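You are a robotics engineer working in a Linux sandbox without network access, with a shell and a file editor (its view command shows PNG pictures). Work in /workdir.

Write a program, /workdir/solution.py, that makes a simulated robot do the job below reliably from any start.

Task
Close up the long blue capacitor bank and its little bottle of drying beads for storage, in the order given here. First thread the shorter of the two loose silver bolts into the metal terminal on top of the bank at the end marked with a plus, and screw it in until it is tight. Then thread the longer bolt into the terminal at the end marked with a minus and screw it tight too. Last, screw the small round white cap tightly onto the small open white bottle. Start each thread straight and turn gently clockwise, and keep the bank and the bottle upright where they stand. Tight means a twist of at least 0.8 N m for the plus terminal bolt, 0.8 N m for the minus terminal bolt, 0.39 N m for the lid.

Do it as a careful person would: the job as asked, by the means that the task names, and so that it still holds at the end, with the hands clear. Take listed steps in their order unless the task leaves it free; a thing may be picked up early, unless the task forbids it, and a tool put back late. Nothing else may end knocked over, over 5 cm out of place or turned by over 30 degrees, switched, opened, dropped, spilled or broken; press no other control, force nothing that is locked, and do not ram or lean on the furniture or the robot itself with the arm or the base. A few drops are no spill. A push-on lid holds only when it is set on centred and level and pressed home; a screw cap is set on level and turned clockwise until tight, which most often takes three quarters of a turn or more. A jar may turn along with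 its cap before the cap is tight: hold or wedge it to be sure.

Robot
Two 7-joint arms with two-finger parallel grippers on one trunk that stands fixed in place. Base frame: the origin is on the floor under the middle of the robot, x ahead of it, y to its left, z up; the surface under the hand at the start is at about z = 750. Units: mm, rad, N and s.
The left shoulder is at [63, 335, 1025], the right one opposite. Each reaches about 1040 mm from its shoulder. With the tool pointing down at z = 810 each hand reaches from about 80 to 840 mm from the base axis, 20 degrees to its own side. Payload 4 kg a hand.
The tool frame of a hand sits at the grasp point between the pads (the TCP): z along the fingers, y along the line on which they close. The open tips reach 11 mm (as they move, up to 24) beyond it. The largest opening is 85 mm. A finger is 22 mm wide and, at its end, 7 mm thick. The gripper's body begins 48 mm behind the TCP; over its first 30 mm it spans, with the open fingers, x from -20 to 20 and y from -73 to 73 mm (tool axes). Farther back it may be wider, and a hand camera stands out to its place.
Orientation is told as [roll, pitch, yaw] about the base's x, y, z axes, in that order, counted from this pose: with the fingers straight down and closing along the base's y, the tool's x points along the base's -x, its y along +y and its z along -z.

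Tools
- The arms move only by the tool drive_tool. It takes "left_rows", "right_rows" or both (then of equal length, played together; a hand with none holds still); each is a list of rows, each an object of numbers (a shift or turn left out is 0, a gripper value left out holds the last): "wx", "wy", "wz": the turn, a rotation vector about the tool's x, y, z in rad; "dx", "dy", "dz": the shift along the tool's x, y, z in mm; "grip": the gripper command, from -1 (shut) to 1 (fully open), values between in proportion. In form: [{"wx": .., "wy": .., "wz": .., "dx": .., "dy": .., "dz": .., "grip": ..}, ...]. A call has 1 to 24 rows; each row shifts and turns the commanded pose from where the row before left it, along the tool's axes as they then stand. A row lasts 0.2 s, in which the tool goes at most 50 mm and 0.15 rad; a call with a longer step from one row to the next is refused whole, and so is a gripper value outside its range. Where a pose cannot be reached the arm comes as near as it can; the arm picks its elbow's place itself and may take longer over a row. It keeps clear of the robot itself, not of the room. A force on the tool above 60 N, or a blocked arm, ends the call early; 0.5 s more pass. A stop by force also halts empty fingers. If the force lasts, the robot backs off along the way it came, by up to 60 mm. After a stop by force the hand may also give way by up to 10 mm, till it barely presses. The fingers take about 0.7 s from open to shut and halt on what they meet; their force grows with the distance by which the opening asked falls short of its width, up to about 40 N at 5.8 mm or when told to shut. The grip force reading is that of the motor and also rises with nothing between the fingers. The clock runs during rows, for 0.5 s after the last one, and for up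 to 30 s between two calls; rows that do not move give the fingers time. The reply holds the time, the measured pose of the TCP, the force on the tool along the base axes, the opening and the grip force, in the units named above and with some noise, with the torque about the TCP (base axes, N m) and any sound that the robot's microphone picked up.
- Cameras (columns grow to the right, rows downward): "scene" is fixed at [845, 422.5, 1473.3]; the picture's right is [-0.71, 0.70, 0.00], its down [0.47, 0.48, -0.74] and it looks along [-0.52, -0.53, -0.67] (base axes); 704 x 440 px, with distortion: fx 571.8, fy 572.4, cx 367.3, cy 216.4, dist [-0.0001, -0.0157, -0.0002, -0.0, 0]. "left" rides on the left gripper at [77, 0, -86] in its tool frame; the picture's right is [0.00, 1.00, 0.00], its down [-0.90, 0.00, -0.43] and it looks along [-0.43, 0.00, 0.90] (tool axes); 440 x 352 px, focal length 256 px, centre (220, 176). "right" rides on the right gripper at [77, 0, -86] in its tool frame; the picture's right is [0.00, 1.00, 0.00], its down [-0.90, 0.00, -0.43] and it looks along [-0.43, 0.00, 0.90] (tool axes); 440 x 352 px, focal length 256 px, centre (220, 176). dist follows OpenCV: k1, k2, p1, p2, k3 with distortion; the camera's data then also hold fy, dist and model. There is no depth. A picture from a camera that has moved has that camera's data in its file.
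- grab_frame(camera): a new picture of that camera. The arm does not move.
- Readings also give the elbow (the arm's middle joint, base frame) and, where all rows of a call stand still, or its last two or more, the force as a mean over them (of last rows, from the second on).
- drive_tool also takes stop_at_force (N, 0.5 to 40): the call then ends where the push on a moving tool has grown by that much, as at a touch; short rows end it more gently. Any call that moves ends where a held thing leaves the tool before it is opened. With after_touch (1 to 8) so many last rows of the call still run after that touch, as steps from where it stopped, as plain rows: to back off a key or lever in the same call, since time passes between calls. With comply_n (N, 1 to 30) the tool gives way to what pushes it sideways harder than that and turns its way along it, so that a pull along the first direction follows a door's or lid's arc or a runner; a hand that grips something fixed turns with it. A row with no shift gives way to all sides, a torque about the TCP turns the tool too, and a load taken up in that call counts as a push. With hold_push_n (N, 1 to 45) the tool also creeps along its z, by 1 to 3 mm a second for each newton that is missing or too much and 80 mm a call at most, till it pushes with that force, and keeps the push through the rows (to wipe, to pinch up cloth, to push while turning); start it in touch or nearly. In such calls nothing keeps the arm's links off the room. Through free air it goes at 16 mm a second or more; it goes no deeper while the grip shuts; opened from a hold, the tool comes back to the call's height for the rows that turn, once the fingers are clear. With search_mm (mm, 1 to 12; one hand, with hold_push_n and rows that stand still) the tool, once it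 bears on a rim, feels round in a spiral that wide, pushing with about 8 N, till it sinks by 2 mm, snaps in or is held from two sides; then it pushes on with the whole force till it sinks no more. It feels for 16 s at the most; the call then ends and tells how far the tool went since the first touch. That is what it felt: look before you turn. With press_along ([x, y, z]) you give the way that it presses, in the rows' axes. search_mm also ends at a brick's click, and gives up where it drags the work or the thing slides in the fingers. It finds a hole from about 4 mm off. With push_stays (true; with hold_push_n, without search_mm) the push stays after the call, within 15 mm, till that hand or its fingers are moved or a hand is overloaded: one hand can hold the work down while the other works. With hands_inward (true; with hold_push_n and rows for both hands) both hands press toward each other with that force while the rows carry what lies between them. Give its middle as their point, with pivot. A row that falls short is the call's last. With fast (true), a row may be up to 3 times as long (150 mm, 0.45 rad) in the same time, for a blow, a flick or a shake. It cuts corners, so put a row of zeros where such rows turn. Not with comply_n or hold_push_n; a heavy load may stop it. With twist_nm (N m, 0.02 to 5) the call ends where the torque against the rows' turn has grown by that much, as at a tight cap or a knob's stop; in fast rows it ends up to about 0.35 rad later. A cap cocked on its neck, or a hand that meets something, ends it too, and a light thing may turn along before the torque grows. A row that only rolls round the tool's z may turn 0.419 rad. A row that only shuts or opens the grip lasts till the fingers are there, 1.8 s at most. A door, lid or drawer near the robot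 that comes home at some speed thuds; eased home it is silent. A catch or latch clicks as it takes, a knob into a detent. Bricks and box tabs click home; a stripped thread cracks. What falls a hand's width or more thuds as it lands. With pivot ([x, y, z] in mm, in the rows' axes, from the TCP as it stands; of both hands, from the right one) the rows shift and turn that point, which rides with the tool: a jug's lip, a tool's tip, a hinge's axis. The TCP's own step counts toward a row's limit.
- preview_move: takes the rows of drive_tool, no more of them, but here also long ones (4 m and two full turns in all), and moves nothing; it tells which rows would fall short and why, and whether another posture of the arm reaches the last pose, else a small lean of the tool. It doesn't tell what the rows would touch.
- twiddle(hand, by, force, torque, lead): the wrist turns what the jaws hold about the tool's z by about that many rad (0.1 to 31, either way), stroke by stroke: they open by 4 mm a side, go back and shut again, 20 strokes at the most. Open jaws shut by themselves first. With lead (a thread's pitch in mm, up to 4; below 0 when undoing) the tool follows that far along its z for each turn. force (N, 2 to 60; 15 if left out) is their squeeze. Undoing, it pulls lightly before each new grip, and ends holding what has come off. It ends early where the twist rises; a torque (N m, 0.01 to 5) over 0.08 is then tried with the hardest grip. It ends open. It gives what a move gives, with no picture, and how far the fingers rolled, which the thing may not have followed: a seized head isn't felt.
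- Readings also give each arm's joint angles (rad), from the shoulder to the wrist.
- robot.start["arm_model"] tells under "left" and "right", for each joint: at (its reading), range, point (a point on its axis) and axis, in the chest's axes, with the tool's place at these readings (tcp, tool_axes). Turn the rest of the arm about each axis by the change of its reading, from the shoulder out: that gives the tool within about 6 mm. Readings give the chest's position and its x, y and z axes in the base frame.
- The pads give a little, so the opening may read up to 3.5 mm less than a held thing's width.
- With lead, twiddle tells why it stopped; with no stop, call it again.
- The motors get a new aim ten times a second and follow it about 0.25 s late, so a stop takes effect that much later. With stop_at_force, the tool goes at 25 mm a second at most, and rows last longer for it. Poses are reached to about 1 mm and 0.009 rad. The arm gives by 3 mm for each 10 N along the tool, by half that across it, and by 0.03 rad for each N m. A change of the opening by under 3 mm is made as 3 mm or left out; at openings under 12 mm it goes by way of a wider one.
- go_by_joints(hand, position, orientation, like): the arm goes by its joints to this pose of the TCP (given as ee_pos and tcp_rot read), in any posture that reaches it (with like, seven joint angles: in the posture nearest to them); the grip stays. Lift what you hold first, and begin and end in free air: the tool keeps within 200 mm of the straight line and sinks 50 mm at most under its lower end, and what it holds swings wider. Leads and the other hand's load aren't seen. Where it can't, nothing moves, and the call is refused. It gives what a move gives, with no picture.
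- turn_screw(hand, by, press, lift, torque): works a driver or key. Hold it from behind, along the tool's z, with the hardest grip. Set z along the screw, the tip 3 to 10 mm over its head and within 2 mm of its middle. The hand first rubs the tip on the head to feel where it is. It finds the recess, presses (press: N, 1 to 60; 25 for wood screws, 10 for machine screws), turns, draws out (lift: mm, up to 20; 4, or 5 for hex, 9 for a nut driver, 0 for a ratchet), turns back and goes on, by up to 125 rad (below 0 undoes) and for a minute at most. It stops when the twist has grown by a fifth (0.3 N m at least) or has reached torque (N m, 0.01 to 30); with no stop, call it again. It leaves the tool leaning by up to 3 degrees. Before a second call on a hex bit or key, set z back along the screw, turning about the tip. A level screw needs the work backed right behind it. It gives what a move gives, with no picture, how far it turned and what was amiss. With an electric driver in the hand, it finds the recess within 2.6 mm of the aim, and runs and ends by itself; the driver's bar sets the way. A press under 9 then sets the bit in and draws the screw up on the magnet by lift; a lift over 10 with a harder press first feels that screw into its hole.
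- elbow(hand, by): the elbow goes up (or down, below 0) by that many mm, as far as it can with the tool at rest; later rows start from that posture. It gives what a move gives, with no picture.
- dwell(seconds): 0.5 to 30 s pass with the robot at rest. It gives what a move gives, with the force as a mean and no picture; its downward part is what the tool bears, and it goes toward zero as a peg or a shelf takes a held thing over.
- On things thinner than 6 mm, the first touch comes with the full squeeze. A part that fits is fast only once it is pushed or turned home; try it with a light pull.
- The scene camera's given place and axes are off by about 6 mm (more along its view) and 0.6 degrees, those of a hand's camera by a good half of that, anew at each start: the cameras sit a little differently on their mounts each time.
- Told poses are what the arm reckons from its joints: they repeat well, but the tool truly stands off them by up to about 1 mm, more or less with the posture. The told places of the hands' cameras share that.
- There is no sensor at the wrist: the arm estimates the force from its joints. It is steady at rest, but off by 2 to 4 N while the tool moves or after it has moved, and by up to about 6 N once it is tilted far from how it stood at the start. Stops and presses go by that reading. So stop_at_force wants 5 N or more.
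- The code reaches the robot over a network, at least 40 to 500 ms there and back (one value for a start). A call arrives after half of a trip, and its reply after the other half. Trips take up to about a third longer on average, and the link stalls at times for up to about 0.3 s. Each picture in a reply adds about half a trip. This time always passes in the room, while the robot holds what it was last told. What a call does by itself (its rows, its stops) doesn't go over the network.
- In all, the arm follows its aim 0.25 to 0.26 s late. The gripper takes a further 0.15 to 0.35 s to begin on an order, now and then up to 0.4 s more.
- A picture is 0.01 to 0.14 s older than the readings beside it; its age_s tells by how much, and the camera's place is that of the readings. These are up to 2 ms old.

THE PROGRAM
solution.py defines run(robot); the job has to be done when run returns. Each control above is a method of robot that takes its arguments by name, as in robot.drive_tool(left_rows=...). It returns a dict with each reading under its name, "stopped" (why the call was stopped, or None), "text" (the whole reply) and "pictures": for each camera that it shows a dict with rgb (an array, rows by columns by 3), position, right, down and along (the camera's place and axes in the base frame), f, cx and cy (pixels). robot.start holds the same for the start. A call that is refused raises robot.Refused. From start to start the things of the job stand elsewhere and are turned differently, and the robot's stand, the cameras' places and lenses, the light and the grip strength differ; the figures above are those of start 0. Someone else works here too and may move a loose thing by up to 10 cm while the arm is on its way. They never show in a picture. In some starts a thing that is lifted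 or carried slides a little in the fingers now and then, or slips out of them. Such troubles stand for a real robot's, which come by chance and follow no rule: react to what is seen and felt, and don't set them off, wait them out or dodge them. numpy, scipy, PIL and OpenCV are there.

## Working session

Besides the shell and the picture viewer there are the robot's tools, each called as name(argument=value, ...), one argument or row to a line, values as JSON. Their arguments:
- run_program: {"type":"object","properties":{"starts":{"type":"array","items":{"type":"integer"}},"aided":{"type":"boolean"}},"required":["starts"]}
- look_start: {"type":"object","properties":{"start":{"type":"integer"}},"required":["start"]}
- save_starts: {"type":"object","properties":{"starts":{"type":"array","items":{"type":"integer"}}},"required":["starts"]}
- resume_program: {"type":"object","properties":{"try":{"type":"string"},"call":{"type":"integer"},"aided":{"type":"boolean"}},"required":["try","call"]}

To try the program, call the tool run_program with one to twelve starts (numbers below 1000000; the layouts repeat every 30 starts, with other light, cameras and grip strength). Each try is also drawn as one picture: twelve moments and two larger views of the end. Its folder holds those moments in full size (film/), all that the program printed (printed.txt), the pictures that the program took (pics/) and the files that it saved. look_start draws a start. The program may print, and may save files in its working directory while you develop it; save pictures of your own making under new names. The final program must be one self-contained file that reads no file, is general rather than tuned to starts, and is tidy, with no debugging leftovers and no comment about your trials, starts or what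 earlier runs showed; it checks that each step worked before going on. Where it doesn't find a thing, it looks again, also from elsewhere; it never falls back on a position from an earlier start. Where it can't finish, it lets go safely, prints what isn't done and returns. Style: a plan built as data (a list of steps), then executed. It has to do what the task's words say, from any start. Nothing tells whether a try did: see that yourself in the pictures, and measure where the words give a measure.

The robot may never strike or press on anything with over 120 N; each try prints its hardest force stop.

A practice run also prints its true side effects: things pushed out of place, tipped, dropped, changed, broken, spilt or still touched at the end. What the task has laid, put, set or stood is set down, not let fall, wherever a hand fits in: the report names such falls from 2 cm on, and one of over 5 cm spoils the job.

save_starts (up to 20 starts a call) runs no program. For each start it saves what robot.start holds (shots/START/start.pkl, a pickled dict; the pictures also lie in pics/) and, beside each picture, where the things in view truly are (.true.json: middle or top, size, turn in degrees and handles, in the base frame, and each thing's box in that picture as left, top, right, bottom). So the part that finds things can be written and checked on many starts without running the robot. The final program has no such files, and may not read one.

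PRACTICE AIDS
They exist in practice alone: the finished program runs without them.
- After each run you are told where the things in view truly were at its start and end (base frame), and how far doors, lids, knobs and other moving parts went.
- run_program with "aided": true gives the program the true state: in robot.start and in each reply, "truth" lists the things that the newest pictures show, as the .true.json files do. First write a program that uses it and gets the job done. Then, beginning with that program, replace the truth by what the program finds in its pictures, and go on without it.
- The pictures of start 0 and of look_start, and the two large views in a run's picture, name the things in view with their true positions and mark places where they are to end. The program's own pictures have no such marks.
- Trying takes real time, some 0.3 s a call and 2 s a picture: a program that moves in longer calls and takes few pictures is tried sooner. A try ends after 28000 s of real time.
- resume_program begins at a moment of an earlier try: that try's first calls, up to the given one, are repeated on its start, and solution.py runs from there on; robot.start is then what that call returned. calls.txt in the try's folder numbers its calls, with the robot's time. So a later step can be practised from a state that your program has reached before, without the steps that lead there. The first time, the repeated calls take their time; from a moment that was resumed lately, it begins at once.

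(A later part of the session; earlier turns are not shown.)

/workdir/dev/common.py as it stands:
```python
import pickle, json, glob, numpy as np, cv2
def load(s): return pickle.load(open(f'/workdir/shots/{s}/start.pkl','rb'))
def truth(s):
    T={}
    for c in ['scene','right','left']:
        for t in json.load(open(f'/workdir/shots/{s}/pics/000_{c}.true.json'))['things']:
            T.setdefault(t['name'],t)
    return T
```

View /workdir/dev/sc0.png

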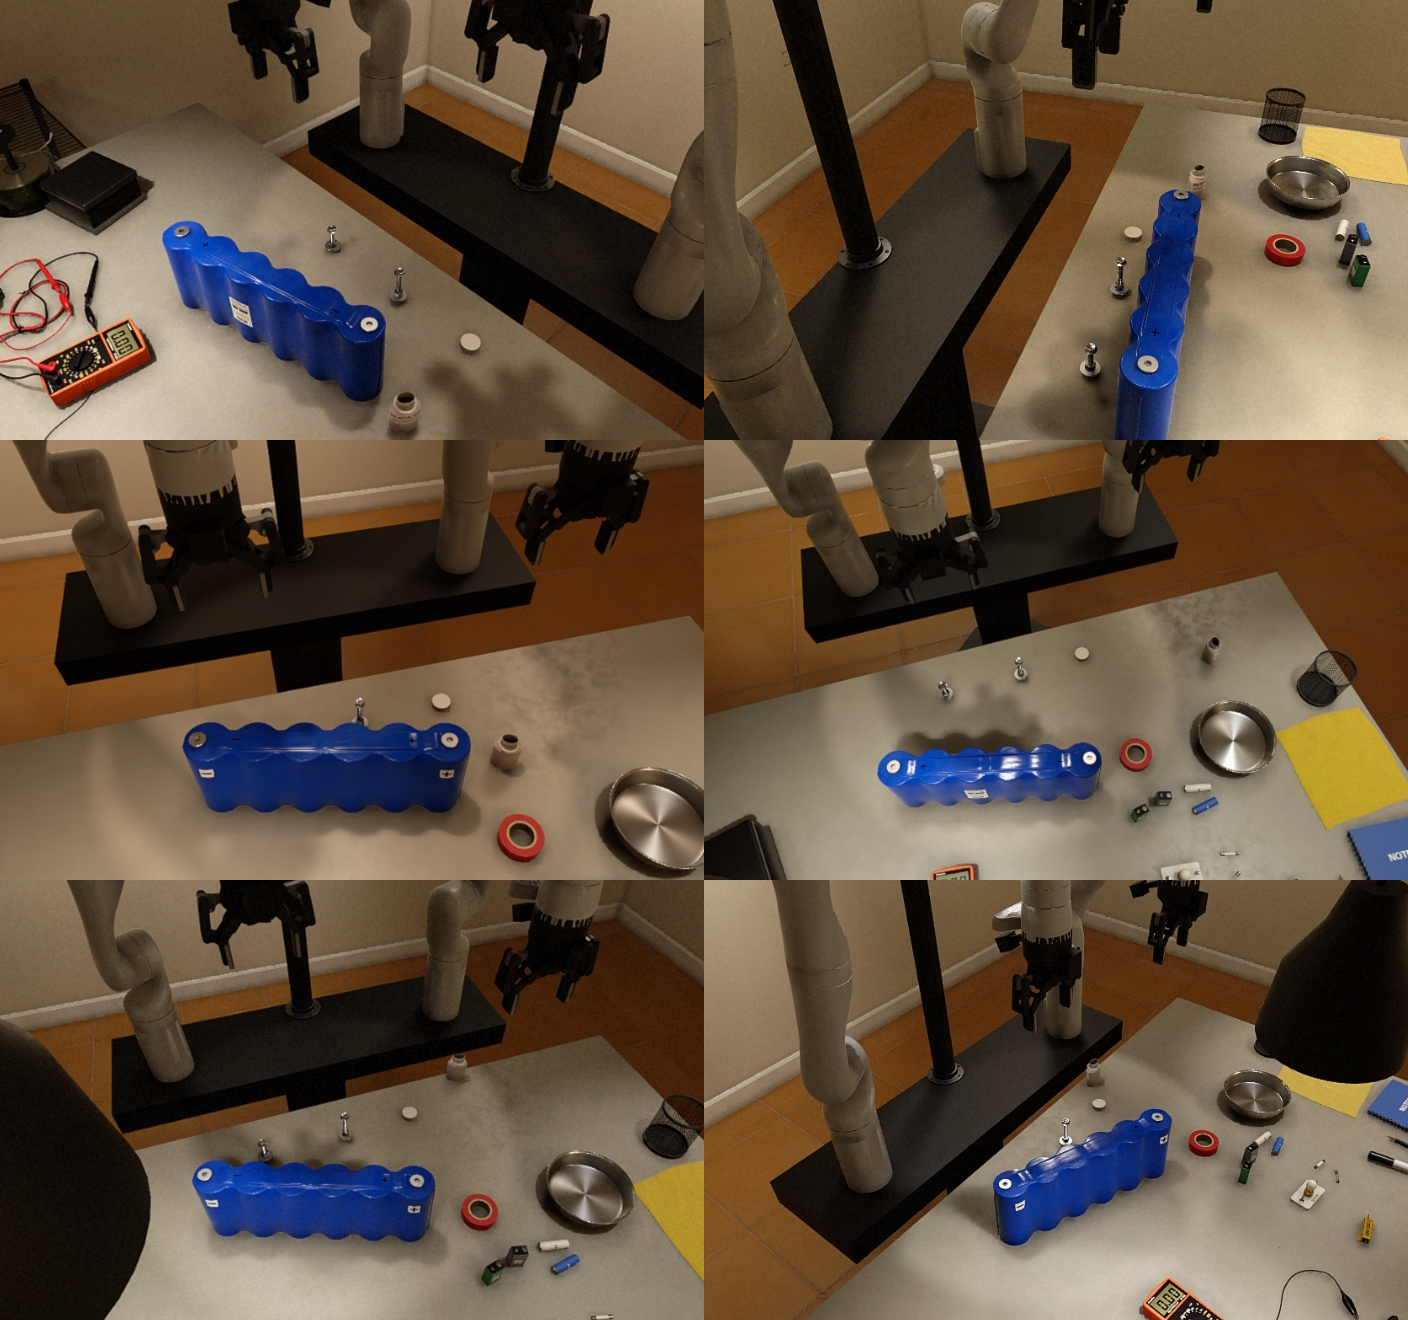

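View /workdir/dev/sc6.png

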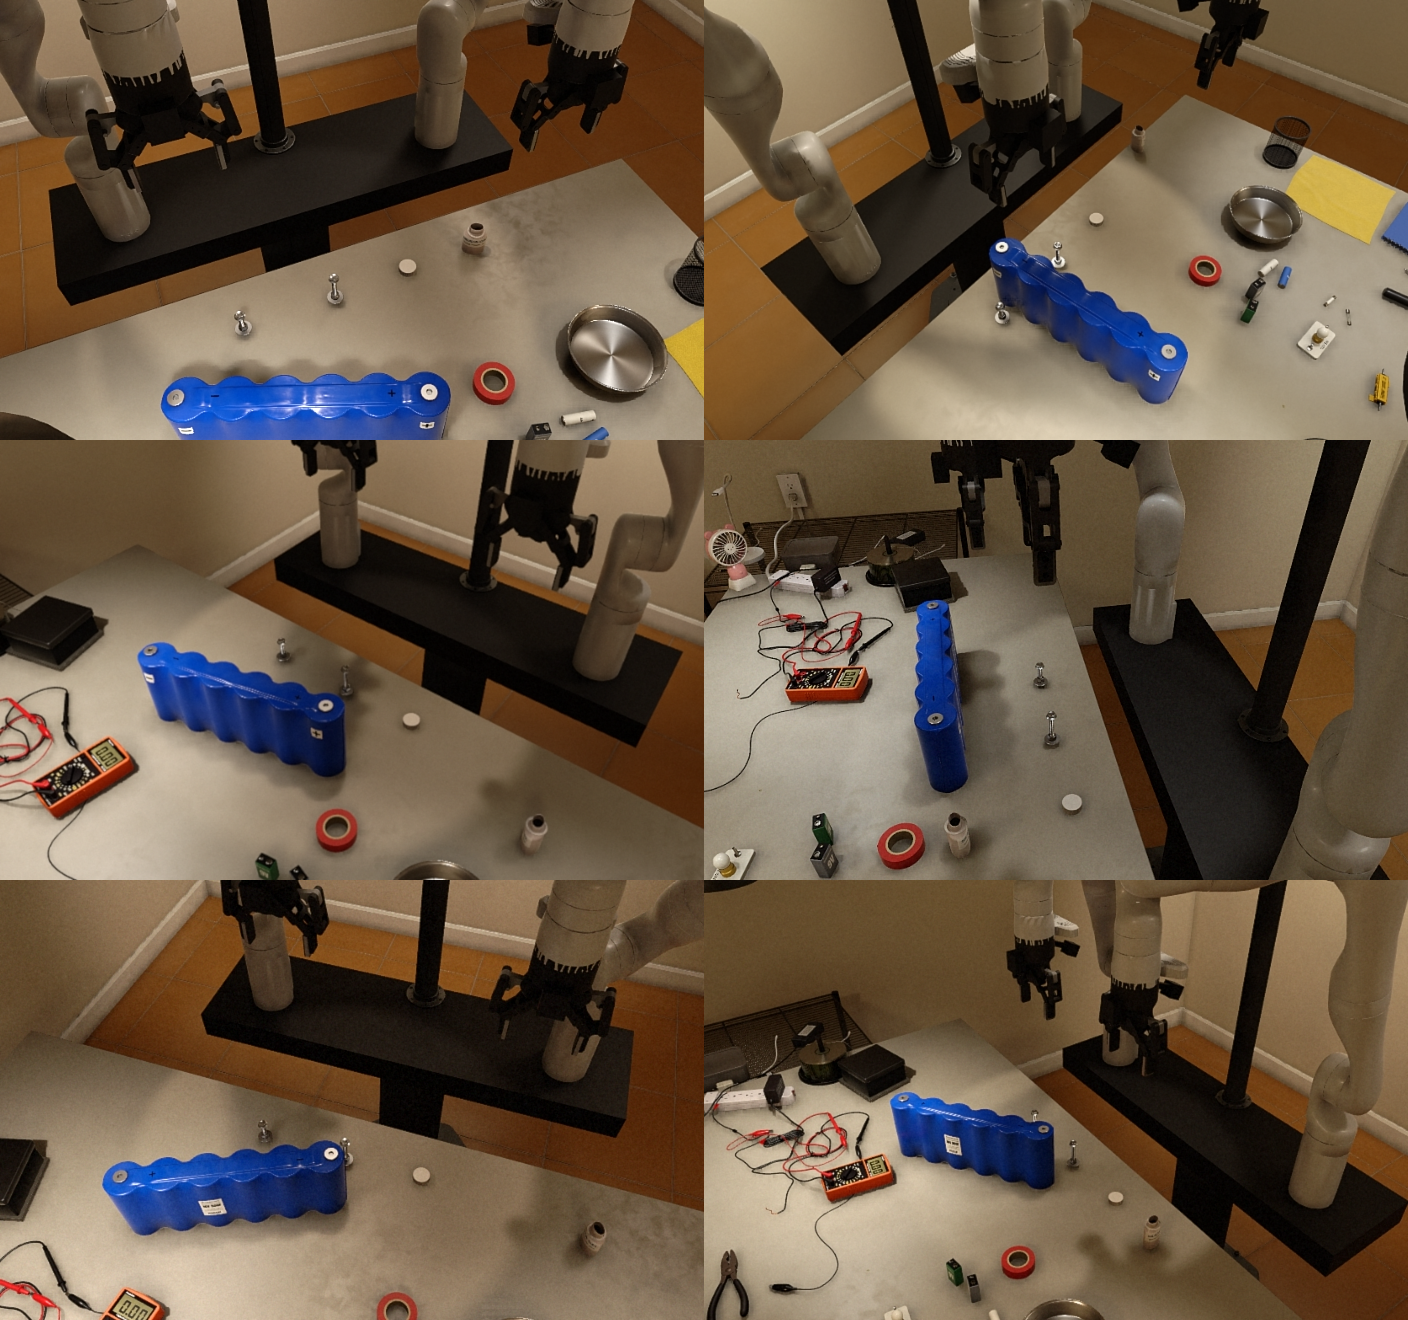

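```bash
cd /workdir/dev && python3 -c "
from common import *
tiles=[]
for s in [0,1,9,20,21,22,14,7,2,25,29,13]:
    d=load(s)
    for t in json.load(open(f'/workdir/shots/{s}/pics/000_scene.true.json'))['things']:
        if t['name'].endswith('bolt'):
            b=t['box']; cx=(b[0]+b[2])//2; cy=(b[1]+b[3])//2+3
            im=np.pad(d['pictures']['scene']['rgb'],((40,40),(40,40),(0,0)))[cy+40-30:cy+40+30,cx+40-20:cx+40+20]
            tiles.append(cv2.resize(im,None,fx=6,fy=6,interpolation=cv2.INTER_CUBIC))
while len(tiles)%6: tiles.append(tiles[0]*0)
cv2.imwrite('t.png',np.vstack([np.hstack(tiles[i:i+6]) for i in range(0,18,6)])[...,::-1])
"

```

```text
Traceback (most recent call last):
  File "<string>", line 8, in <module>
    b=t['box']; cx=(b[0]+b[2])//2; cy=(b[1]+b[3])//2+3
      ~^^^^^^^
KeyError: 'box'
```

View /workdir/dev/t.png

```text
The path /workdir/dev/t.png does not exist. Please provide a valid path.
```

```bash
cd /workdir/dev && python3 -c "
from common import *
tiles=[]
for s in [0,1,9,20,21,22,14,7,2,25,29,13]:
    d=load(s)
    for t in json.load(open(f'/workdir/shots/{s}/pics/000_scene.true.json'))['things']:
        if t['name'].endswith('bolt'):
            if 'box' not in t: print(s,t); continue
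            b=t['box']; cx=(b[0]+b[2])//2; cy=(b[1]+b[3])//2+3
            im=np.pad(d['pictures']['scene']['rgb'],((40,40),(40,40),(0,0)))[cy+40-30:cy+40+30,cx+40-20:cx+40+20]
            tiles.append(cv2.resize(im,None,fx=6,fy=6,interpolation=cv2.INTER_CUBIC))
while len(tiles)%6: tiles.append(tiles[0]*0)
cv2.imwrite('t.png',np.vstack([np.hstack(tiles[i:i+6]) for i in range(0,12,6)])[...,::-1])
for s in (27,16): print(s,{k:v for k,v in truth(s).items()})
"

```

```text
2 {'name': 'plus terminal bolt', 'centre': [430.0, -130.0, 776.0], 'size': [18.0, 18.0, 52.0], 'yaw': 90.0, 'tilt': 0, 'foot_top_z': [750.0, 802.0]}
27 {'supercapacitor bank': {'name': 'supercapacitor bank', 'centre': [840.0, 129.0, 821.0], 'size': [374.0, 62.0, 143.0], 'yaw': -142.0, 'tilt': 0, 'foot_top_z': [750.0, 893.0], 'box': [279, 219, 347, 414]}, 'silica gel bottle': {'name': 'silica gel bottle', 'centre': [660.0, 375.0, 782.0], 'size': [41.0, 28.0, 64.0], 'yaw': -59.0, 'tilt': 0, 'foot_top_z': [750.0, 814.0], 'box': [452, 281, 474, 312]}}
16 {'supercapacitor bank': {'name': 'supercapacitor bank', 'centre': [589.0, -72.0, 821.0], 'size': [374.0, 62.0, 143.0], 'yaw': -87.0, 'tilt': 0, 'foot_top_z': [750.0, 893.0], 'box': [346, 225, 460, 414]}, 'silica gel bottle': {'name': 'silica gel bottle', 'centre': [461.0, 497.0, 782.0], 'size': [41.0, 28.0, 64.0], 'yaw': -72.0, 'tilt': 0, 'foot_top_z': [750.0, 814.0], 'box': [467, 126, 480, 152]}, 'black box lid': {'name': 'black box lid', 'centre': [626.0, -534.0, 813.0], 'size': [125.0, 121.0, 14.0], 'yaw': 105.0, 'tilt': 0, 'foot_top_z': [806.0, 820.0]}, 'black storage box': {'name': 'black storage box', 'centre': [626.0, -534.0, 789.0], 'size': [120.0, 116.0, 58.0], 'yaw': 105.0, 'tilt': 0, 'foot_top_z': [760.0, 818.0]}, 'disc case lid': {'name': 'disc case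 lid', 'centre': [628.0, -540.0, 760.0], 'moves': 'turns', 'axis': [-0.97, -0.26, 0.0], 'pivot': [610.0, -473.0, 758.0], 'now': -0.0, 'shut_open': [0.0, 175.0]}, 'clear disc case': {'name': 'clear disc case', 'centre': [628.0, -540.0, 754.0], 'size': [142.0, 125.0, 9.0], 'yaw': 105.0, 'tilt': 0, 'foot_top_z': [750.0, 759.0]}, 'blank disc': {'name': 'blank disc', 'centre': [713.0, -671.0, 811.0], 'size': [120.0, 119.0, 1.0], 'yaw': -150.0, 'tilt': 0, 'foot_top_z': [810.0, 811.0]}, 'shrink-wrapped pack of blank discs': {'name': 'shrink-wrapped pack of blank discs', 'centre': [714.0, -671.0, 782.0], 'size': [120.0, 119.0, 49.0], 'yaw': 90.0, 'tilt': 0, 'foot_top_z': [757.0, 806.0]}, 'offcut of white wire': {'name': 'offcut of white wire', 'centre': [694.0, -719.0, 778.0], 'corners': [[578.0, -696.0, 753.0], [786.0, -777.0, 728.0], [786.0, -777.0, 728.0], [578.0, -696.0, 753.0]], 'top_z': 814.0}, 'disc spindle': {'name': 'disc spindle', 'centre': [714.0, -671.0, 804.0], 'size': [150.0, 150.0, 109.0], 'yaw': 90.0, 'tilt': 0, 'foot_top_z': [750.0, 859.0]}, 'lid': {'name': 'lid', 'centre': [370.0, 170.0, 756.0], 'size': [31.0, 31.0, 12.0], 'yaw': 90.0, 'tilt': 0, 'foot_top_z': [750.0, 762.0], 'box': [370, 202, 383, 216]}, 'red test probe': {'name': 'red test probe', 'centre': [772.0, -403.0, 758.0], 'size': [112.0, 13.0, 13.0], 'yaw': 89.0, 'tilt': 2, 'foot_top_z': [750.0, 766.0]}, 'black probe lead': {'name': 'black probe lead', 'centre': [772.0, -393.0, 754.0], 'corners': [[693.0, -400.0, 752.0], [735.0, -444.0, 752.0], [839.0, -318.0, 755.0], [826.0, -308.0, 756.0]], 'top_z': 756.0}, 'power strip switch': {'name': 'power strip switch', 'centre': [823.0, -578.0, 767.0], 'moves': 'turns', 'axis': [0.42, 0.91, 0.0], 'pivot': [824.0, -578.0, 767.0], 'now': -11.0, 'shut_open': [-11.0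, 11.0]}}
```

View /workdir/dev/t.png

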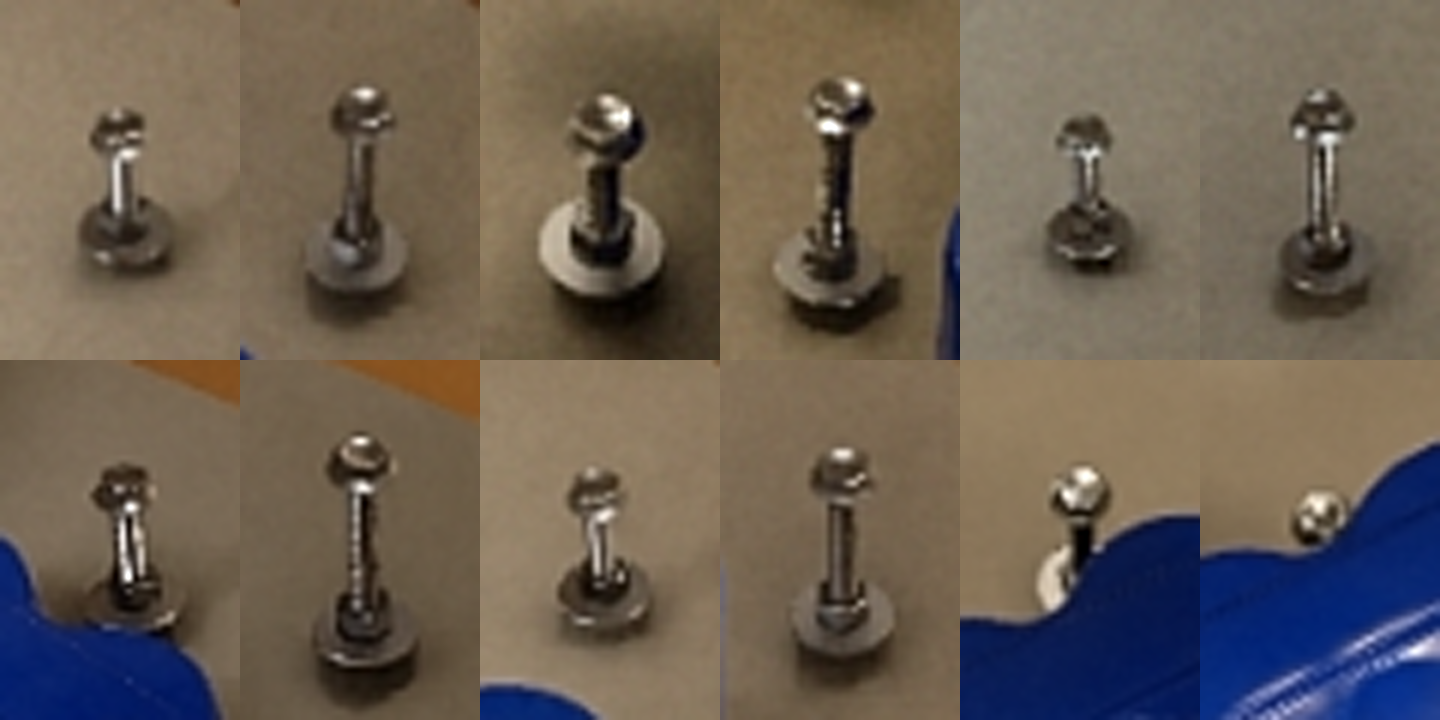

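View /workdir/dev/sc24.png

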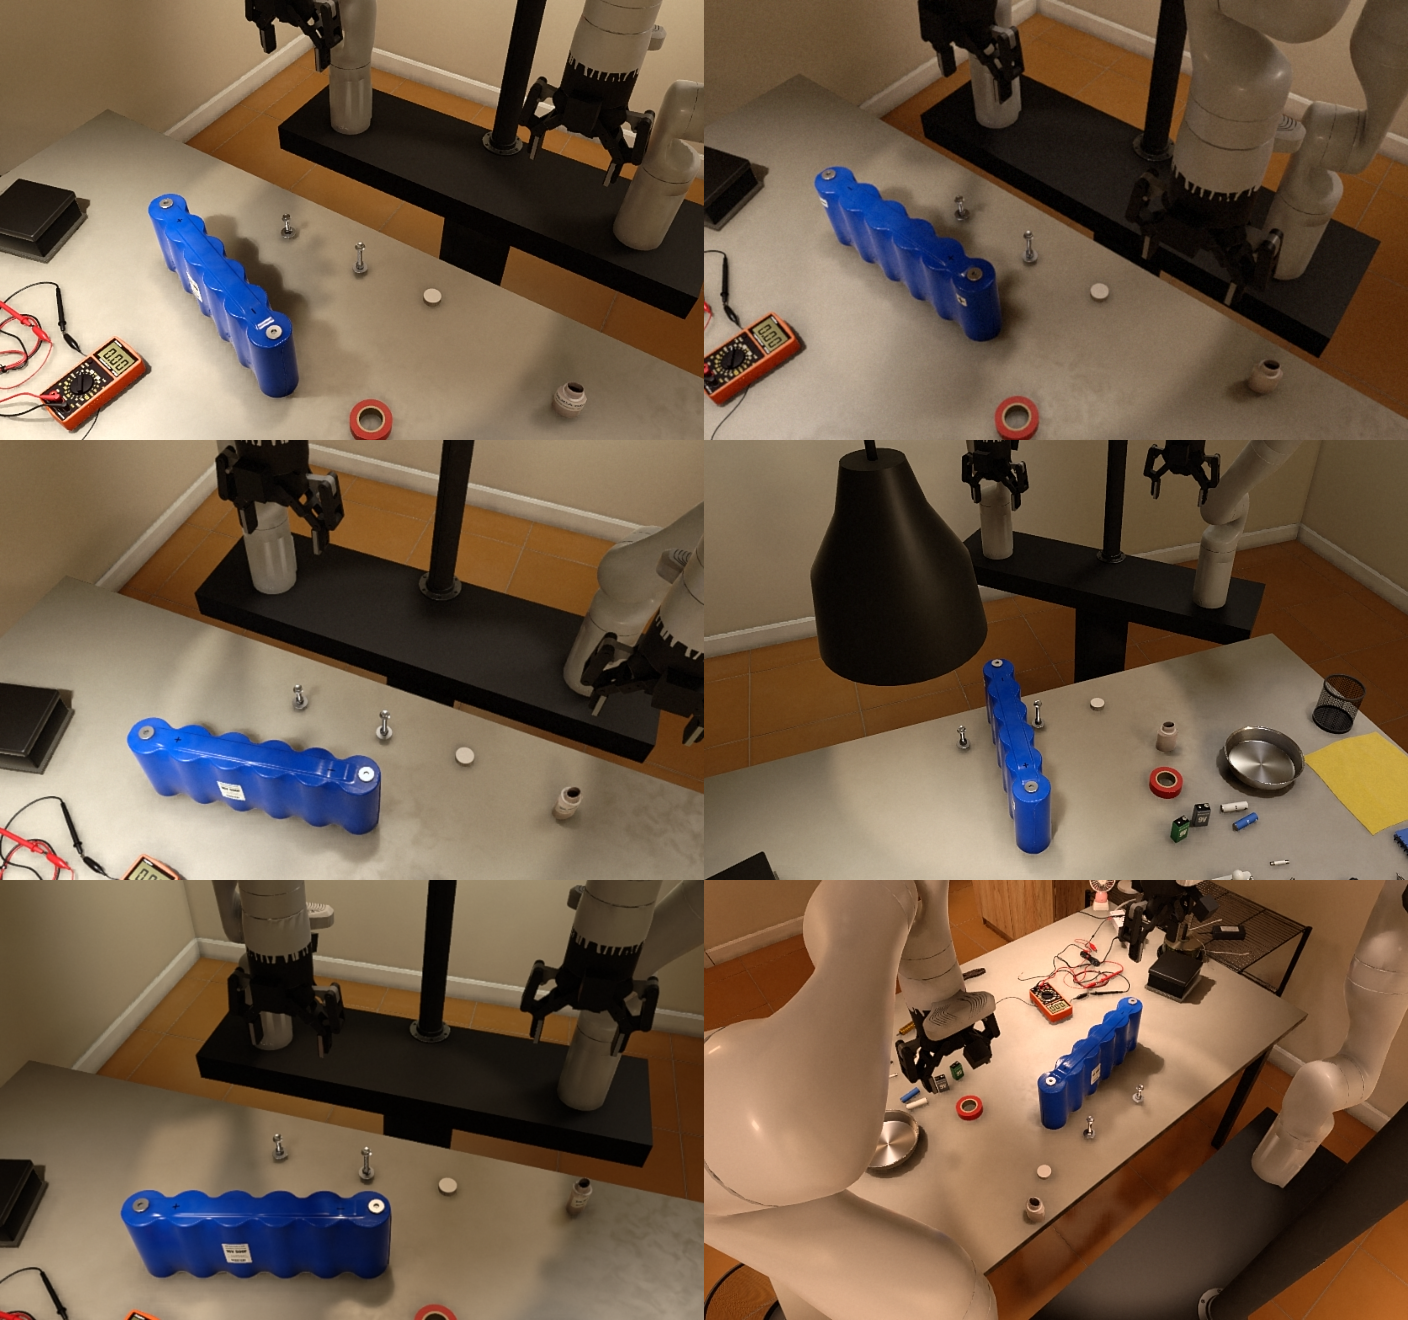

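```bash
cd /workdir && cat > dev/base0.py <<'E'
import numpy as np, cv2, pickle, time
from scipy.spatial.transform import Rotation as Rot
R0=np.diag([-1.,1.,-1.])
def rotz(a): return Rot.from_euler('z',a).as_matrix()
def rv(v): return Rot.from_rotvec(v).as_matrix()
def R_of(rpy): return Rot.from_euler('xyz',rpy).as_matrix()@R0
def rpy_of(R): return Rot.from_matrix(R@R0.T).as_euler('xyz')
class B:
    def __init__(s,robot):
        s.r=robot; s.last=robot.start; s.n=0; s.log=[]
    def pose(s,h): return np.array(s.last[h+'_ee_pos'],float),R_of(s.last[h+'_tcp_rot'])
    def call(s,name,show=None,**k):
        o=getattr(s.r,name)(**k)
        if 'left_ee_pos' in o: s.last=o
        if show: s.show(show,name)
        return o
    def show(s,h,tag=''):
        o=s.last
        print(tag,'t',o['t'],h,o[h+'_ee_pos'],o[h+'_tcp_rot'],'F',o[h+'_contact_force'],'T',o[h+'_wrist_torque'],'op',o[h+'_opening'],o[h+'_grasp_force'],'q',o[h+'_joint angles'],'stop',o['stopped'])
        extra=[l for l in o['text'].split('\n') if not l.startswith(('left_','right_','chest','t:'))]
        if extra: print('   >>',extra)
    def rows(s,h,p,R,step=45,rot=0.14,grip=None):
        p0,Ra=s.pose(h); w=Rot.from_matrix(Ra.T@R).as_rotvec(); d=np.array(p)-p0
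        n=int(max(1,np.ceil(np.linalg.norm(d)/step),np.ceil(np.linalg.norm(w)/rot)))
        out=[]
        for i in range(n):
            Ri=Ra@rv(w*i/n); dl=Ri.T@d/n
            r=dict(dx=dl[0],dy=dl[1],dz=dl[2],wx=w[0]/n,wy=w[1]/n,wz=w[2]/n)
            r={k:float(v) for k,v in r.items()}
            if grip is not None: r['grip']=grip
            out.append(r)
        return out
    def move(s,h,p,R,step=45,grip=None,show=True,**k):
        rows=s.rows(h,p,R,step,grip=grip)
        for i in range(0,len(rows),24):
            o=s.call('drive_tool',**{h+'_rows':rows[i:i+24]},**k)
            if o['stopped']: break
        if show: s.show(h,'move->'+str(np.round(p,1)))
        return o
    def grip(s,h,g):
        return s.call('drive_tool',show=h,**{h+'_rows':[{'grip':g},{},{}]})
    def pic(s,c,tag):
        o=s.r.grab_frame(camera=c); p=o['pictures'][c]
        cv2.imwrite(f'x_{tag}.png',np.asarray(p['rgb'])[...,::-1])
        s.log.append((tag,c,dict(p),{k:v for k,v in s.last.items() if k not in('pictures',)}))
        pickle.dump(s.log,open('log.pkl','wb'))
        return o
E
cat > dev/e1.py <<'E'
def run(robot):
    b=B(robot); T={t['name']:t for t in robot.start['truth']}
    print(type(robot.start['truth']), robot.start.keys())
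    h='right'
    bolt=np.array(T['plus terminal bolt']['centre'])
    bank=T['supercapacitor bank']; c=np.array(bank['centre']); a=np.radians(bank['yaw']); u=np.array([np.cos(a),np.sin(a),0])
    term=c-156*u; term[2]=893
    o=b.move(h,term+[0,0,120],R0); print(o.keys(), type(o['pictures']), list(o['pictures'].keys())); print(o['text'])
    o=b.pic(h,'term120'); print(o.keys()); print(o['text'])
    b.move(h,term+[0,0,40],R0); b.pic(h,'term40')
    b.move(h,term+[0,0,40],rotz(1.5)@R0); b.pic(h,'term40r')
    b.move(h,term+[0,60,40],rotz(1.5)@R0); b.pic(h,'term40s')
    b.move(h,term+[0,0,100],R0)
    b.move(h,[bolt[0],bolt[1],990],R0); b.pic(h,'bolt990')
    b.move(h,[bolt[0],bolt[1],850],R0); b.pic(h,'bolt850')
    b.move(h,[bolt[0],bolt[1],800],R0,grip=-0.2); b.pic(h,'bolt800')
    b.move(h,[bolt[0],bolt[1],900],R0)
    b.move(h,[bolt[0]+10,bolt[1],830],rv([0,-0.7,0])@R0); b.pic(h,'boltside')
    b.move(h,[bolt[0],bolt[1],1000],R0)
    h='left'
    lid=np.array(T['lid']['centre']); bo=np.array(T['silica gel bottle']['centre'])
    b.move(h,[lid[0],lid[1],800],R0); b.pic(h,'lid')
    b.move(h,[lid[0],lid[1],1000],R0)
    b.move(h,[bo[0],bo[1],1000],R0); b.pic(h,'bot1000')
    b.move(h,[bo[0],bo[1]+20,930],rotz(-1.5)@R0); b.pic(h,'bot930')
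    b.move(h,[bo[0],bo[1]+20,850],rotz(-1.5)@R0); b.pic(h,'bot850')
E
cat dev/base0.py dev/e1.py > solution.py
```

```text
(no output)
```

run_program(
  starts=[0],
  aided=true,
)

```text
start 0: the program ran to its end; ended at 35 s after 28 calls; force stops 0; side effects: none; picture: runs/003_start0/film.png
truly, at the start (base frame, mm): supercapacitor bank middle [569.0, -50.0, 821.0], turned 104.0 degrees; silica gel bottle middle [533.0, 185.0, 782.0], turned 148.0 degrees; plus terminal bolt middle [380.0, -130.0, 776.0], turned 90.0 degrees; plus terminal nut middle [380.0, -130.0, 765.0], turned to 90.0 degrees (shut 0.0, open 7862.0); plus terminal washer middle [380.0, -130.0, 758.0], slid to -0.2 (shut 0.0, open 27.0); minus terminal bolt middle [380.0, 30.0, 784.0], turned 90.0 degrees; minus terminal nut middle [380.0, 30.0, 765.0], turned to 90.0 degrees (shut 0.0, open 12470.0); minus terminal washer middle [380.0, 30.0, 758.0], slid to -0.2 (shut 0.0, open 43.0); lid middle [370.0, 170.0, 756.0], turned 90.0 degrees
truly, at the end (base frame, mm): supercapacitor bank middle [569.0, -50.0, 821.0], turned 104.0 degrees; silica gel bottle middle [533.0, 185.0, 782.0], turned 148.0 degrees; insulating tape middle [620.0, 200.0, 759.0], turned 90.0 degrees; plus terminal bolt middle [380.0, -130.0, 776.0], turned 90.0 degrees; plus terminal nut middle [380.0, -130.0, 765.0], turned to 90.0 degrees (shut 0.0, open 7862.0); plus terminal washer middle [380.0, -130.0, 758.0], slid to -0.2 (shut 0.0, open 27.0); lid middle [370.0, 170.0, 756.0], turned 90.0 degrees; nine-volt battery middle [718.0, 215.0, 774.0], turned 75.0 degrees; nine-volt battery middle [730.0, 165.0, 774.0], turned 100.0 degrees; minus terminal bolt middle [380.0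, 30.0, 784.0], turned 90.0 degrees; round battery middle [715.0, 290.0, 757.0], turned 78.0 degrees; minus terminal nut middle [380.0, 30.0, 765.0], turned to 90.0 degrees (shut 0.0, open 12470.0); minus terminal washer middle [380.0, 30.0, 758.0], slid to -0.2 (shut 0.0, open 43.0); steel parts dish middle [650.0, 395.0, 771.0], turned 90.0 degrees; round battery middle [750.0, 290.0, 757.0], turned 98.0 degrees; test lamp middle [850.0, 200.0, 771.0], turned 82.0 degrees
truly, parts that move: plus terminal nut turns from 0 (shut) to 7862 (open) degrees: 90 at the start, 90 to 90 on the way, 90 at the end; plus terminal washer slides from 0 (shut) to 27 (open) mm: -0.2 at the start, -0.2 to -0.2 on the way, -0.2 at the end; minus terminal nut turns from 0 (shut) to 12470 (open) degrees: 90 at the start, 90 to 90 on the way, 90 at the end; minus terminal washer slides from 0 (shut) to 43 (open) mm: -0.2 at the start, -0.2 to -0.2 on the way, -0.2 at the end; multimeter hold button slides from 0 (shut) to 2 (open) mm: -0 at the start, -0 to -0 on the way, -0 at the end; multimeter range dial turns from 0 (shut) to 180 (open) degrees: 54 at the start, 54 to 54 on the way, 54 at the end; black probe-end clip lever turns from 0 (shut) to 38 (open) degrees: 3.1 at the start, 3.1 to 3.1 on the way, 3.1 at the end; red probe-end clip lever turns from 0 (shut) to 38 (open) degrees: 3.4 at the start, 3.4 to 3.4 on the way, 3.4 at the end
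283, -1.745]"]
move->[ 380. -130.  900.] t 19.0 right [380.4, -130.3, 900.4] [-0.004, 0.002, -0.002] F [0.3, -0.9, -1.0] T [0.19, -0.09, -0.03] op 34.4 0.0 q [-0.286, 0.983, -1.578, 1.923, 1.007, 1.386, 1.555] stop None
   >> ["right joints allow a turn about the tool's z of: [6.283, -1.745]"]
move->[ 390. -130.  830.] t 21.1 right [390.1, -129.4, 830.3] [0.006, -0.702, -0.002] F [1.2, -0.4, 0.1] T [-0.02, 0.14, 0.13] op 34.4 0.0 q [0.234, 0.983, -1.168, 2.51, 1.836, 1.504, 0.414] stop None
   >> ["right joints allow a turn about the tool's z of: [3.491, -2.793]"]
move->[ 380. -130. 1000.] t 23.6 right [380.2, -129.1, 999.7] [-0.004, 0.0, -0.005] F [-0.3, 0.0, -0.8] T [-0.04, -0.1, -0.07] op 34.4 0.1 q [-0.312, 0.892, -1.752, 1.74, 0.871, 1.607, 1.634] stop None
   >> ["right joints allow a turn about the tool's z of: [5.585, -1.745]"]
move->[370. 170. 800.] t 26.2 left [369.7, 170.6, 799.4] [0.002, 0.002, 0.0] F [-1.0, 1.2, -0.6] T [-0.22, 0.05, 0.21] op 85.2 0.0 q [0.473, 0.518, 0.002, 2.159, -0.002, 0.466, 2.672] stop None
   >> ["left joints allow a turn about the tool's z of: [1.571, -6.283]"]
move->[ 370.  170. 1000.] t 28.3 left [369.6, 170.6, 1000.1] [-0.002, -0.002, 0.0] F [-0.6, 1.4, -0.7] T [-0.17, 0.1, 0.07] op 85.2 0.0 q [0.464, 0.148, -0.009, 1.854, 0.002, 1.138, 2.667] stop None
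   >> ["left joints allow a turn about the tool's z of: [0.349, -5.934]"]
move->[ 533.  185. 1000.] t 29.9 left [533.3, 184.4, 999.7] [0.0, 0.002, 0.0] F [-2.5, 0.8, -0.4] T [-0.1, -0.12, -0.02] op 85.2 0.0 q [0.335, 0.478, 0.065, 1.379, -0.031, 1.288, 2.873] stop None
   >> ["left joints allow a turn about the tool's z of: [1.047, -6.283]"]
move->[533. 205. 930.] t 33.5 left [531.4, 201.0, 943.8] [0.007, 0.0, -1.19] F [-0.2, 0.1, 1.8] T [-0.12, 0.09, 0.0] op 85.2 0.0 q [-0.297, 1.398, -2.044, 1.496, 1.422, 2.051, 3.056] stop None
   >> ['left hand out of reach, approached as far as the arm can: row 10 (row 10: joint 6, 7 at its end (1 is at the shoulder); short by 6.0 mm and 0.14 rad)', "left joints allow a turn about the tool's z of: [0.0, -6.283]"]
move->[533. 205. 850.] t 34.8 left [529.7, 200.4, 940.0] [0.007, 0.001, -1.199] F [-1.1, -0.2, 0.8] T [-0.03, -0.01, 0.09] op 85.2 0.1 q [-0.298, 1.403, -2.04, 1.508, 1.422, 2.046, 3.058] stop None
   >> ['left hand out of reach, approached as far as the arm can: row 1 (row 1: joint 6, 7 at its end (1 is at the shoulder); short by 27.0 mm and 0.087 rad)', "left joints allow a turn about the tool's z of: [0.0, -6.283]"]
```

```bash
cd /workdir/runs/003_start0 && ls . pics | head -70; head -c 4500 printed.txt; head -5 calls.txt | cut -c1-300
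cat > /workdir/dev/mont.py <<'E'
import sys,cv2,numpy as np
out=sys.argv[1]; n=int(sys.argv[2]); sc=float(sys.argv[3]); ims=[]
for f in sys.argv[4:]:
    im=cv2.imread(f); im=cv2.resize(im,None,fx=sc,fy=sc,interpolation=cv2.INTER_CUBIC)
    if ims: im=cv2.resize(im,ims[0].shape[1::-1])
    cv2.putText(im,f.split('/')[-1],(3,14),0,0.5,(0,255,255),1); ims.append(im)
while len(ims)%n: ims.append(ims[0]*0)
cv2.imwrite(out,np.vstack([np.hstack(ims[i:i+n]) for i in range(0,len(ims),n)]))
E
python3 /workdir/dev/mont.py /workdir/dev/t.png 3 1.2 x_term120.png x_term40.png x_term40r.png x_bolt990.png x_bolt850.png x_bolt800.png x_boltside.png x_lid.png x_bot1000.png
```

```text
.:
calls.txt
film
film.png
log.pkl
pics
printed.txt
solution.py
x_bolt800.png
x_bolt850.png
x_bolt990.png
x_boltside.png
x_bot1000.png
x_bot850.png
x_bot930.png
x_lid.png
x_term120.png
x_term40.png
x_term40r.png
x_term40s.png

pics:
000_left.json
000_left.png
000_right.json
000_right.png
000_scene.json
000_scene.png
002_right.json
002_right.png
004_right.json
004_right.png
007_right.json
007_right.png
009_right.json
009_right.png
013_right.json
013_right.png
015_right.json
015_right.png
017_right.json
017_right.png
021_right.json
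021_right.png
025_left.json
025_left.png
028_left.json
028_left.png
031_left.json
031_left.png
033_left.json
033_left.png
<class 'list'> dict_keys(['stopped', 'text', 't', 'left_ee_pos', 'left_tcp_rot', 'left_contact_force', 'left_wrist_torque', 'left_opening', 'left_grasp_force', 'left_joint angles', 'left_elbow', 'right_ee_pos', 'right_tcp_rot', 'right_contact_force', 'right_wrist_torque', 'right_opening', 'right_grasp_force', 'right_joint angles', 'right_elbow', 'chest position', 'chest axes', 'truth', 'pictures', 'arm_model'])
move->[ 606.7 -201.4 1013. ] t 2.4 right [606.6, -201.8, 1014.1] [0.0, 0.0, -0.003] F [-1.2, -0.8, -0.9] T [0.01, -0.2, -0.04] op 85.2 0.1 q [-0.084, 0.73, -0.702, 1.045, 0.447, 1.504, 2.628] stop None
   >> ["right joints allow a turn about the tool's z of: [6.283, -0.524]"]
dict_keys(['stopped', 'text', 't', 'left_ee_pos', 'left_tcp_rot', 'left_contact_force', 'left_wrist_torque', 'left_opening', 'left_grasp_force', 'left_joint angles', 'left_elbow', 'right_ee_pos', 'right_tcp_rot', 'right_contact_force', 'right_wrist_torque', 'right_opening', 'right_grasp_force', 'right_joint angles', 'right_elbow', "right joints allow a turn about the tool's z of", 'chest position', 'chest axes', 'truth', 'pictures']) <class 'dict'> []
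t: 2.4
left_ee_pos: [343.2, 154.0, 1173.0]
left_tcp_rot: [0.0, 0.0, 0.0]
left_contact_force: [-1.1, 1.5, 0.8]
left_wrist_torque: [-0.22, -0.15, 0.01]
left_opening: 85.2
left_grasp_force: 0.1
left_joint angles: [0.55, 0.051, -0.002, 1.4, 0.0, 1.691, 2.59]
left_elbow: [80.9, 323.0, 1445.2]
right_ee_pos: [606.6, -201.8, 1014.1]
right_tcp_rot: [0.0, 0.0, -0.003]
right_contact_force: [-1.2, -0.8, -0.9]
right_wrist_torque: [0.01, -0.2, -0.04]
right_opening: 85.2
right_grasp_force: 0.1
right_joint angles: [-0.084, 0.73, -0.702, 1.045, 0.447, 1.504, 2.628]
right_elbow: [336.0, -360.0, 1341.0]
right joints allow a turn about the tool's z of: [6.283, -0.524]
chest position: [-0.1, -0.1, 1024.9]
chest axes: [[1.0, 0.0, 0.0], [0.0, 1.0, 0.0], [0.0, 0.0, 1.0]]
dict_keys(['stopped', 'text', 'taken', 'truth', 'pictures'])
taken
move->[ 606.7 -201.4  933. ] t 4.6 right [607.3, -200.7, 932.3] [0.0, 0.0, -0.002] F [0.1, -0.2, -1.9] T [0.08, -0.16, 0.01] op 85.2 0.1 q [-0.099, 0.787, -0.679, 1.216, 0.482, 1.297, 2.581] stop None
   >> ["right joints allow a turn about the tool's z of: [6.283, -0.698]"]
move->[ 606.7 -201.4  933. ] t 7.7 right [606.6, -201.9, 933.0] [0.002, -0.005, 0.937] F [0.1, -0.9, -0.3] T [0.07, -0.07, 0.01] op 85.2 0.1 q [-0.227, 1.426, -2.033, 1.216, 1.59, 2.049, 3.06] stop None
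   >> ['right hand out of reach, approached as far as the arm can: row 8 (row 8: joint 6, 7 at its end (1 is at the shoulder); short by 0.0 mm and 0.122 rad)', "right joints allow a turn about the tool's z of: [6.109, 0.0]"]
move->[ 606.7 -141.4  933. ] t 8.9 right [605.5, -202.1, 933.2] [0.0, -0.004, 0.937] F [0.5, -1.0, -0.8] T [0.08, -0.01, 0.03] op 85.2 0.0 q [-0.229, 1.426, -2.032, 1.222, 1.587, 2.047, 3.056] stop None
   >> ['right hand out of reach, approached as far as the arm can: row 1 (row 1: joint 6, 7 at its end (1 is at the shoulder); short by 13.0 mm and 0.105 rad)', "right joints allow a turn about the tool's z of: [6.109, 0.0]"]
move->[ 606.7 -201.4  993. ] t 11.3 right [607.3, -200.8, 991.9] [-0.005, 0.007, -0.002] F [0.0, -1.0, -2.8] T [0.12, 0.03, 0.04] op 85.2 0.1 q [-0.255, 1.073, -1.543, 1.073, 1.112, 1.787, 2.279] stop None
   >> ["right joints allow a turn about the tool's z of: [5.934, -0.873]"]
move->[ 380. -130.  990.] t 13.4 right [378.4, -131.0, 989.4] [0.002, -0.004, 0.0] F [0.9, -1.5, -1.2] T [0.16, 0.0, -0.07] op 85.2 0.0 q [-0.33, 0.873, -1.717, 1.775, 0.864, 1.548, 1.651] stop None
   >> ["right joints allow a turn about the tool's z of: [5.585, -1.745]"]
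move->[ 380. -130.  850.] t 15.2 right [380.4, -129.5, 850.0] [0.002, 0.0, 0.0] F [1.0, -1.4, -0.9] T [0.24, 0.07, 0.03] op 85.2 0.0 q [-0.258, 1.054, -1.487, 1.993, 1.119, 1.297, 1.492] stop None
   >> ["right joints allow a turn about the tool's z of: [6.283, -1.745]"]
move->[ 380. -130.  800.] t 17.2 right [380.4, -130.0, 800.1] [0.002, 0.0, 0.007] F [0.1, -1.1, -1.0] T [0.12, -0.05, -0.03] op 34.4 0.0 q [-0.227, 1.131, -1.393, 2.04, 1.239, 1.229, 1.433] stop None
   >> ["right joints allow a turn about the tool's z of: [6.283, -1.745]"]
move->[ 380. -130.  900.] t 19.0 right [380.4, -130.3, 900.4] [-0.004, 0.002, -0.002] F [0.3, -0.9, -1.0] T [0.19, -0.09, -0.03] op 34.4 0.0 q [-0.286, 0.983, -1.578, 1.923, 1.007, 1.386, 1.555] stop None
   >> ["right joints allow a turn about the tool's z of: [6.283, -1.745]"]
move->[ 390.1 2.4 s drive_tool
2 2.6 s grab_frame
3 4.6 s drive_tool
4 4.8 s grab_frame
5 7.7 s drive_tool
```

View /workdir/dev/t.png

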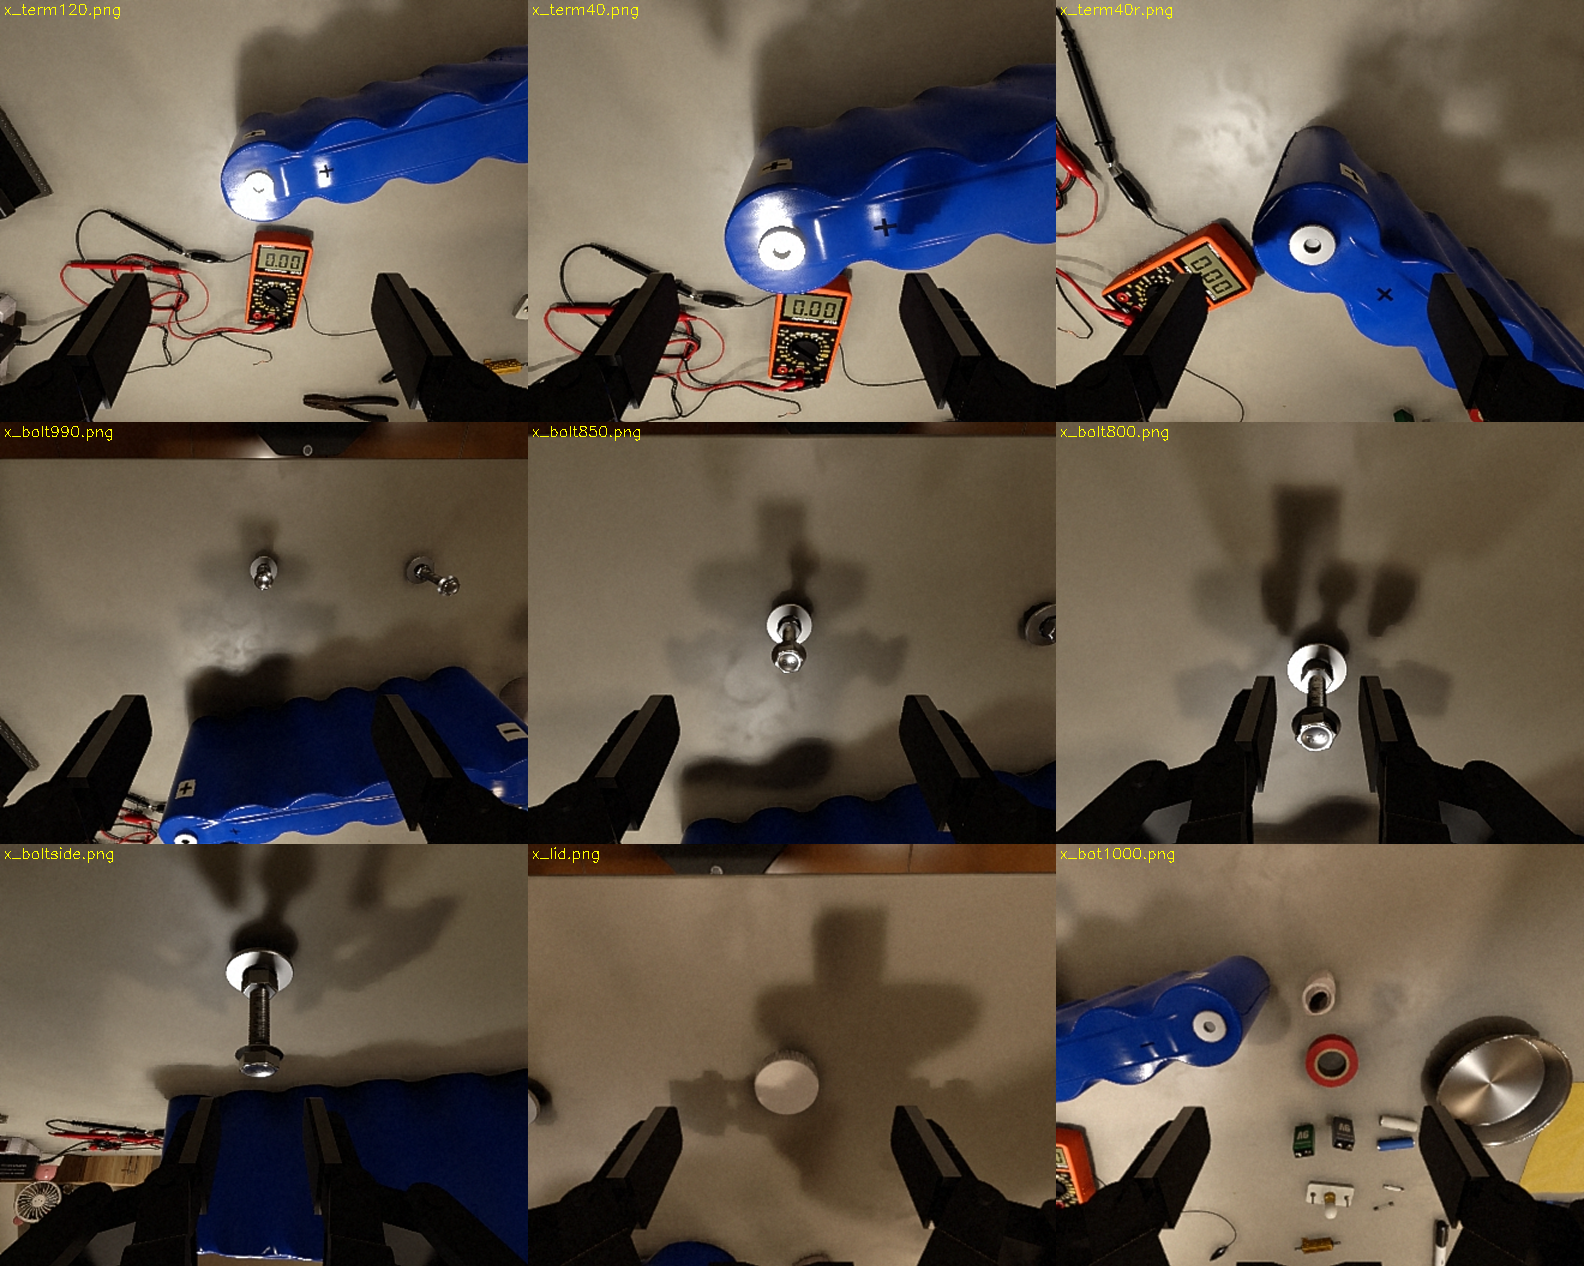

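```bash
cd /workdir/runs/003_start0 && python3 -c "
import cv2,numpy as np
def c(f,x,y,w=60,h=70): return cv2.resize(cv2.imread(f)[max(0,y-h):y+h,x-w:x+w],(480,560),interpolation=cv2.INTER_CUBIC)
a=[c('x_bolt800.png',217,230),c('x_boltside.png',216,140),c('x_term40r.png',214,203,36,42)]
b=[c('x_term40.png',212,207,36,42),c('x_lid.png',216,198,42,49),c('x_bot930.png',220,176,150,175)]
cv2.imwrite('/workdir/dev/t.png',np.vstack([np.hstack(a),np.hstack(b)]))
"
```

```text
(no output)
```

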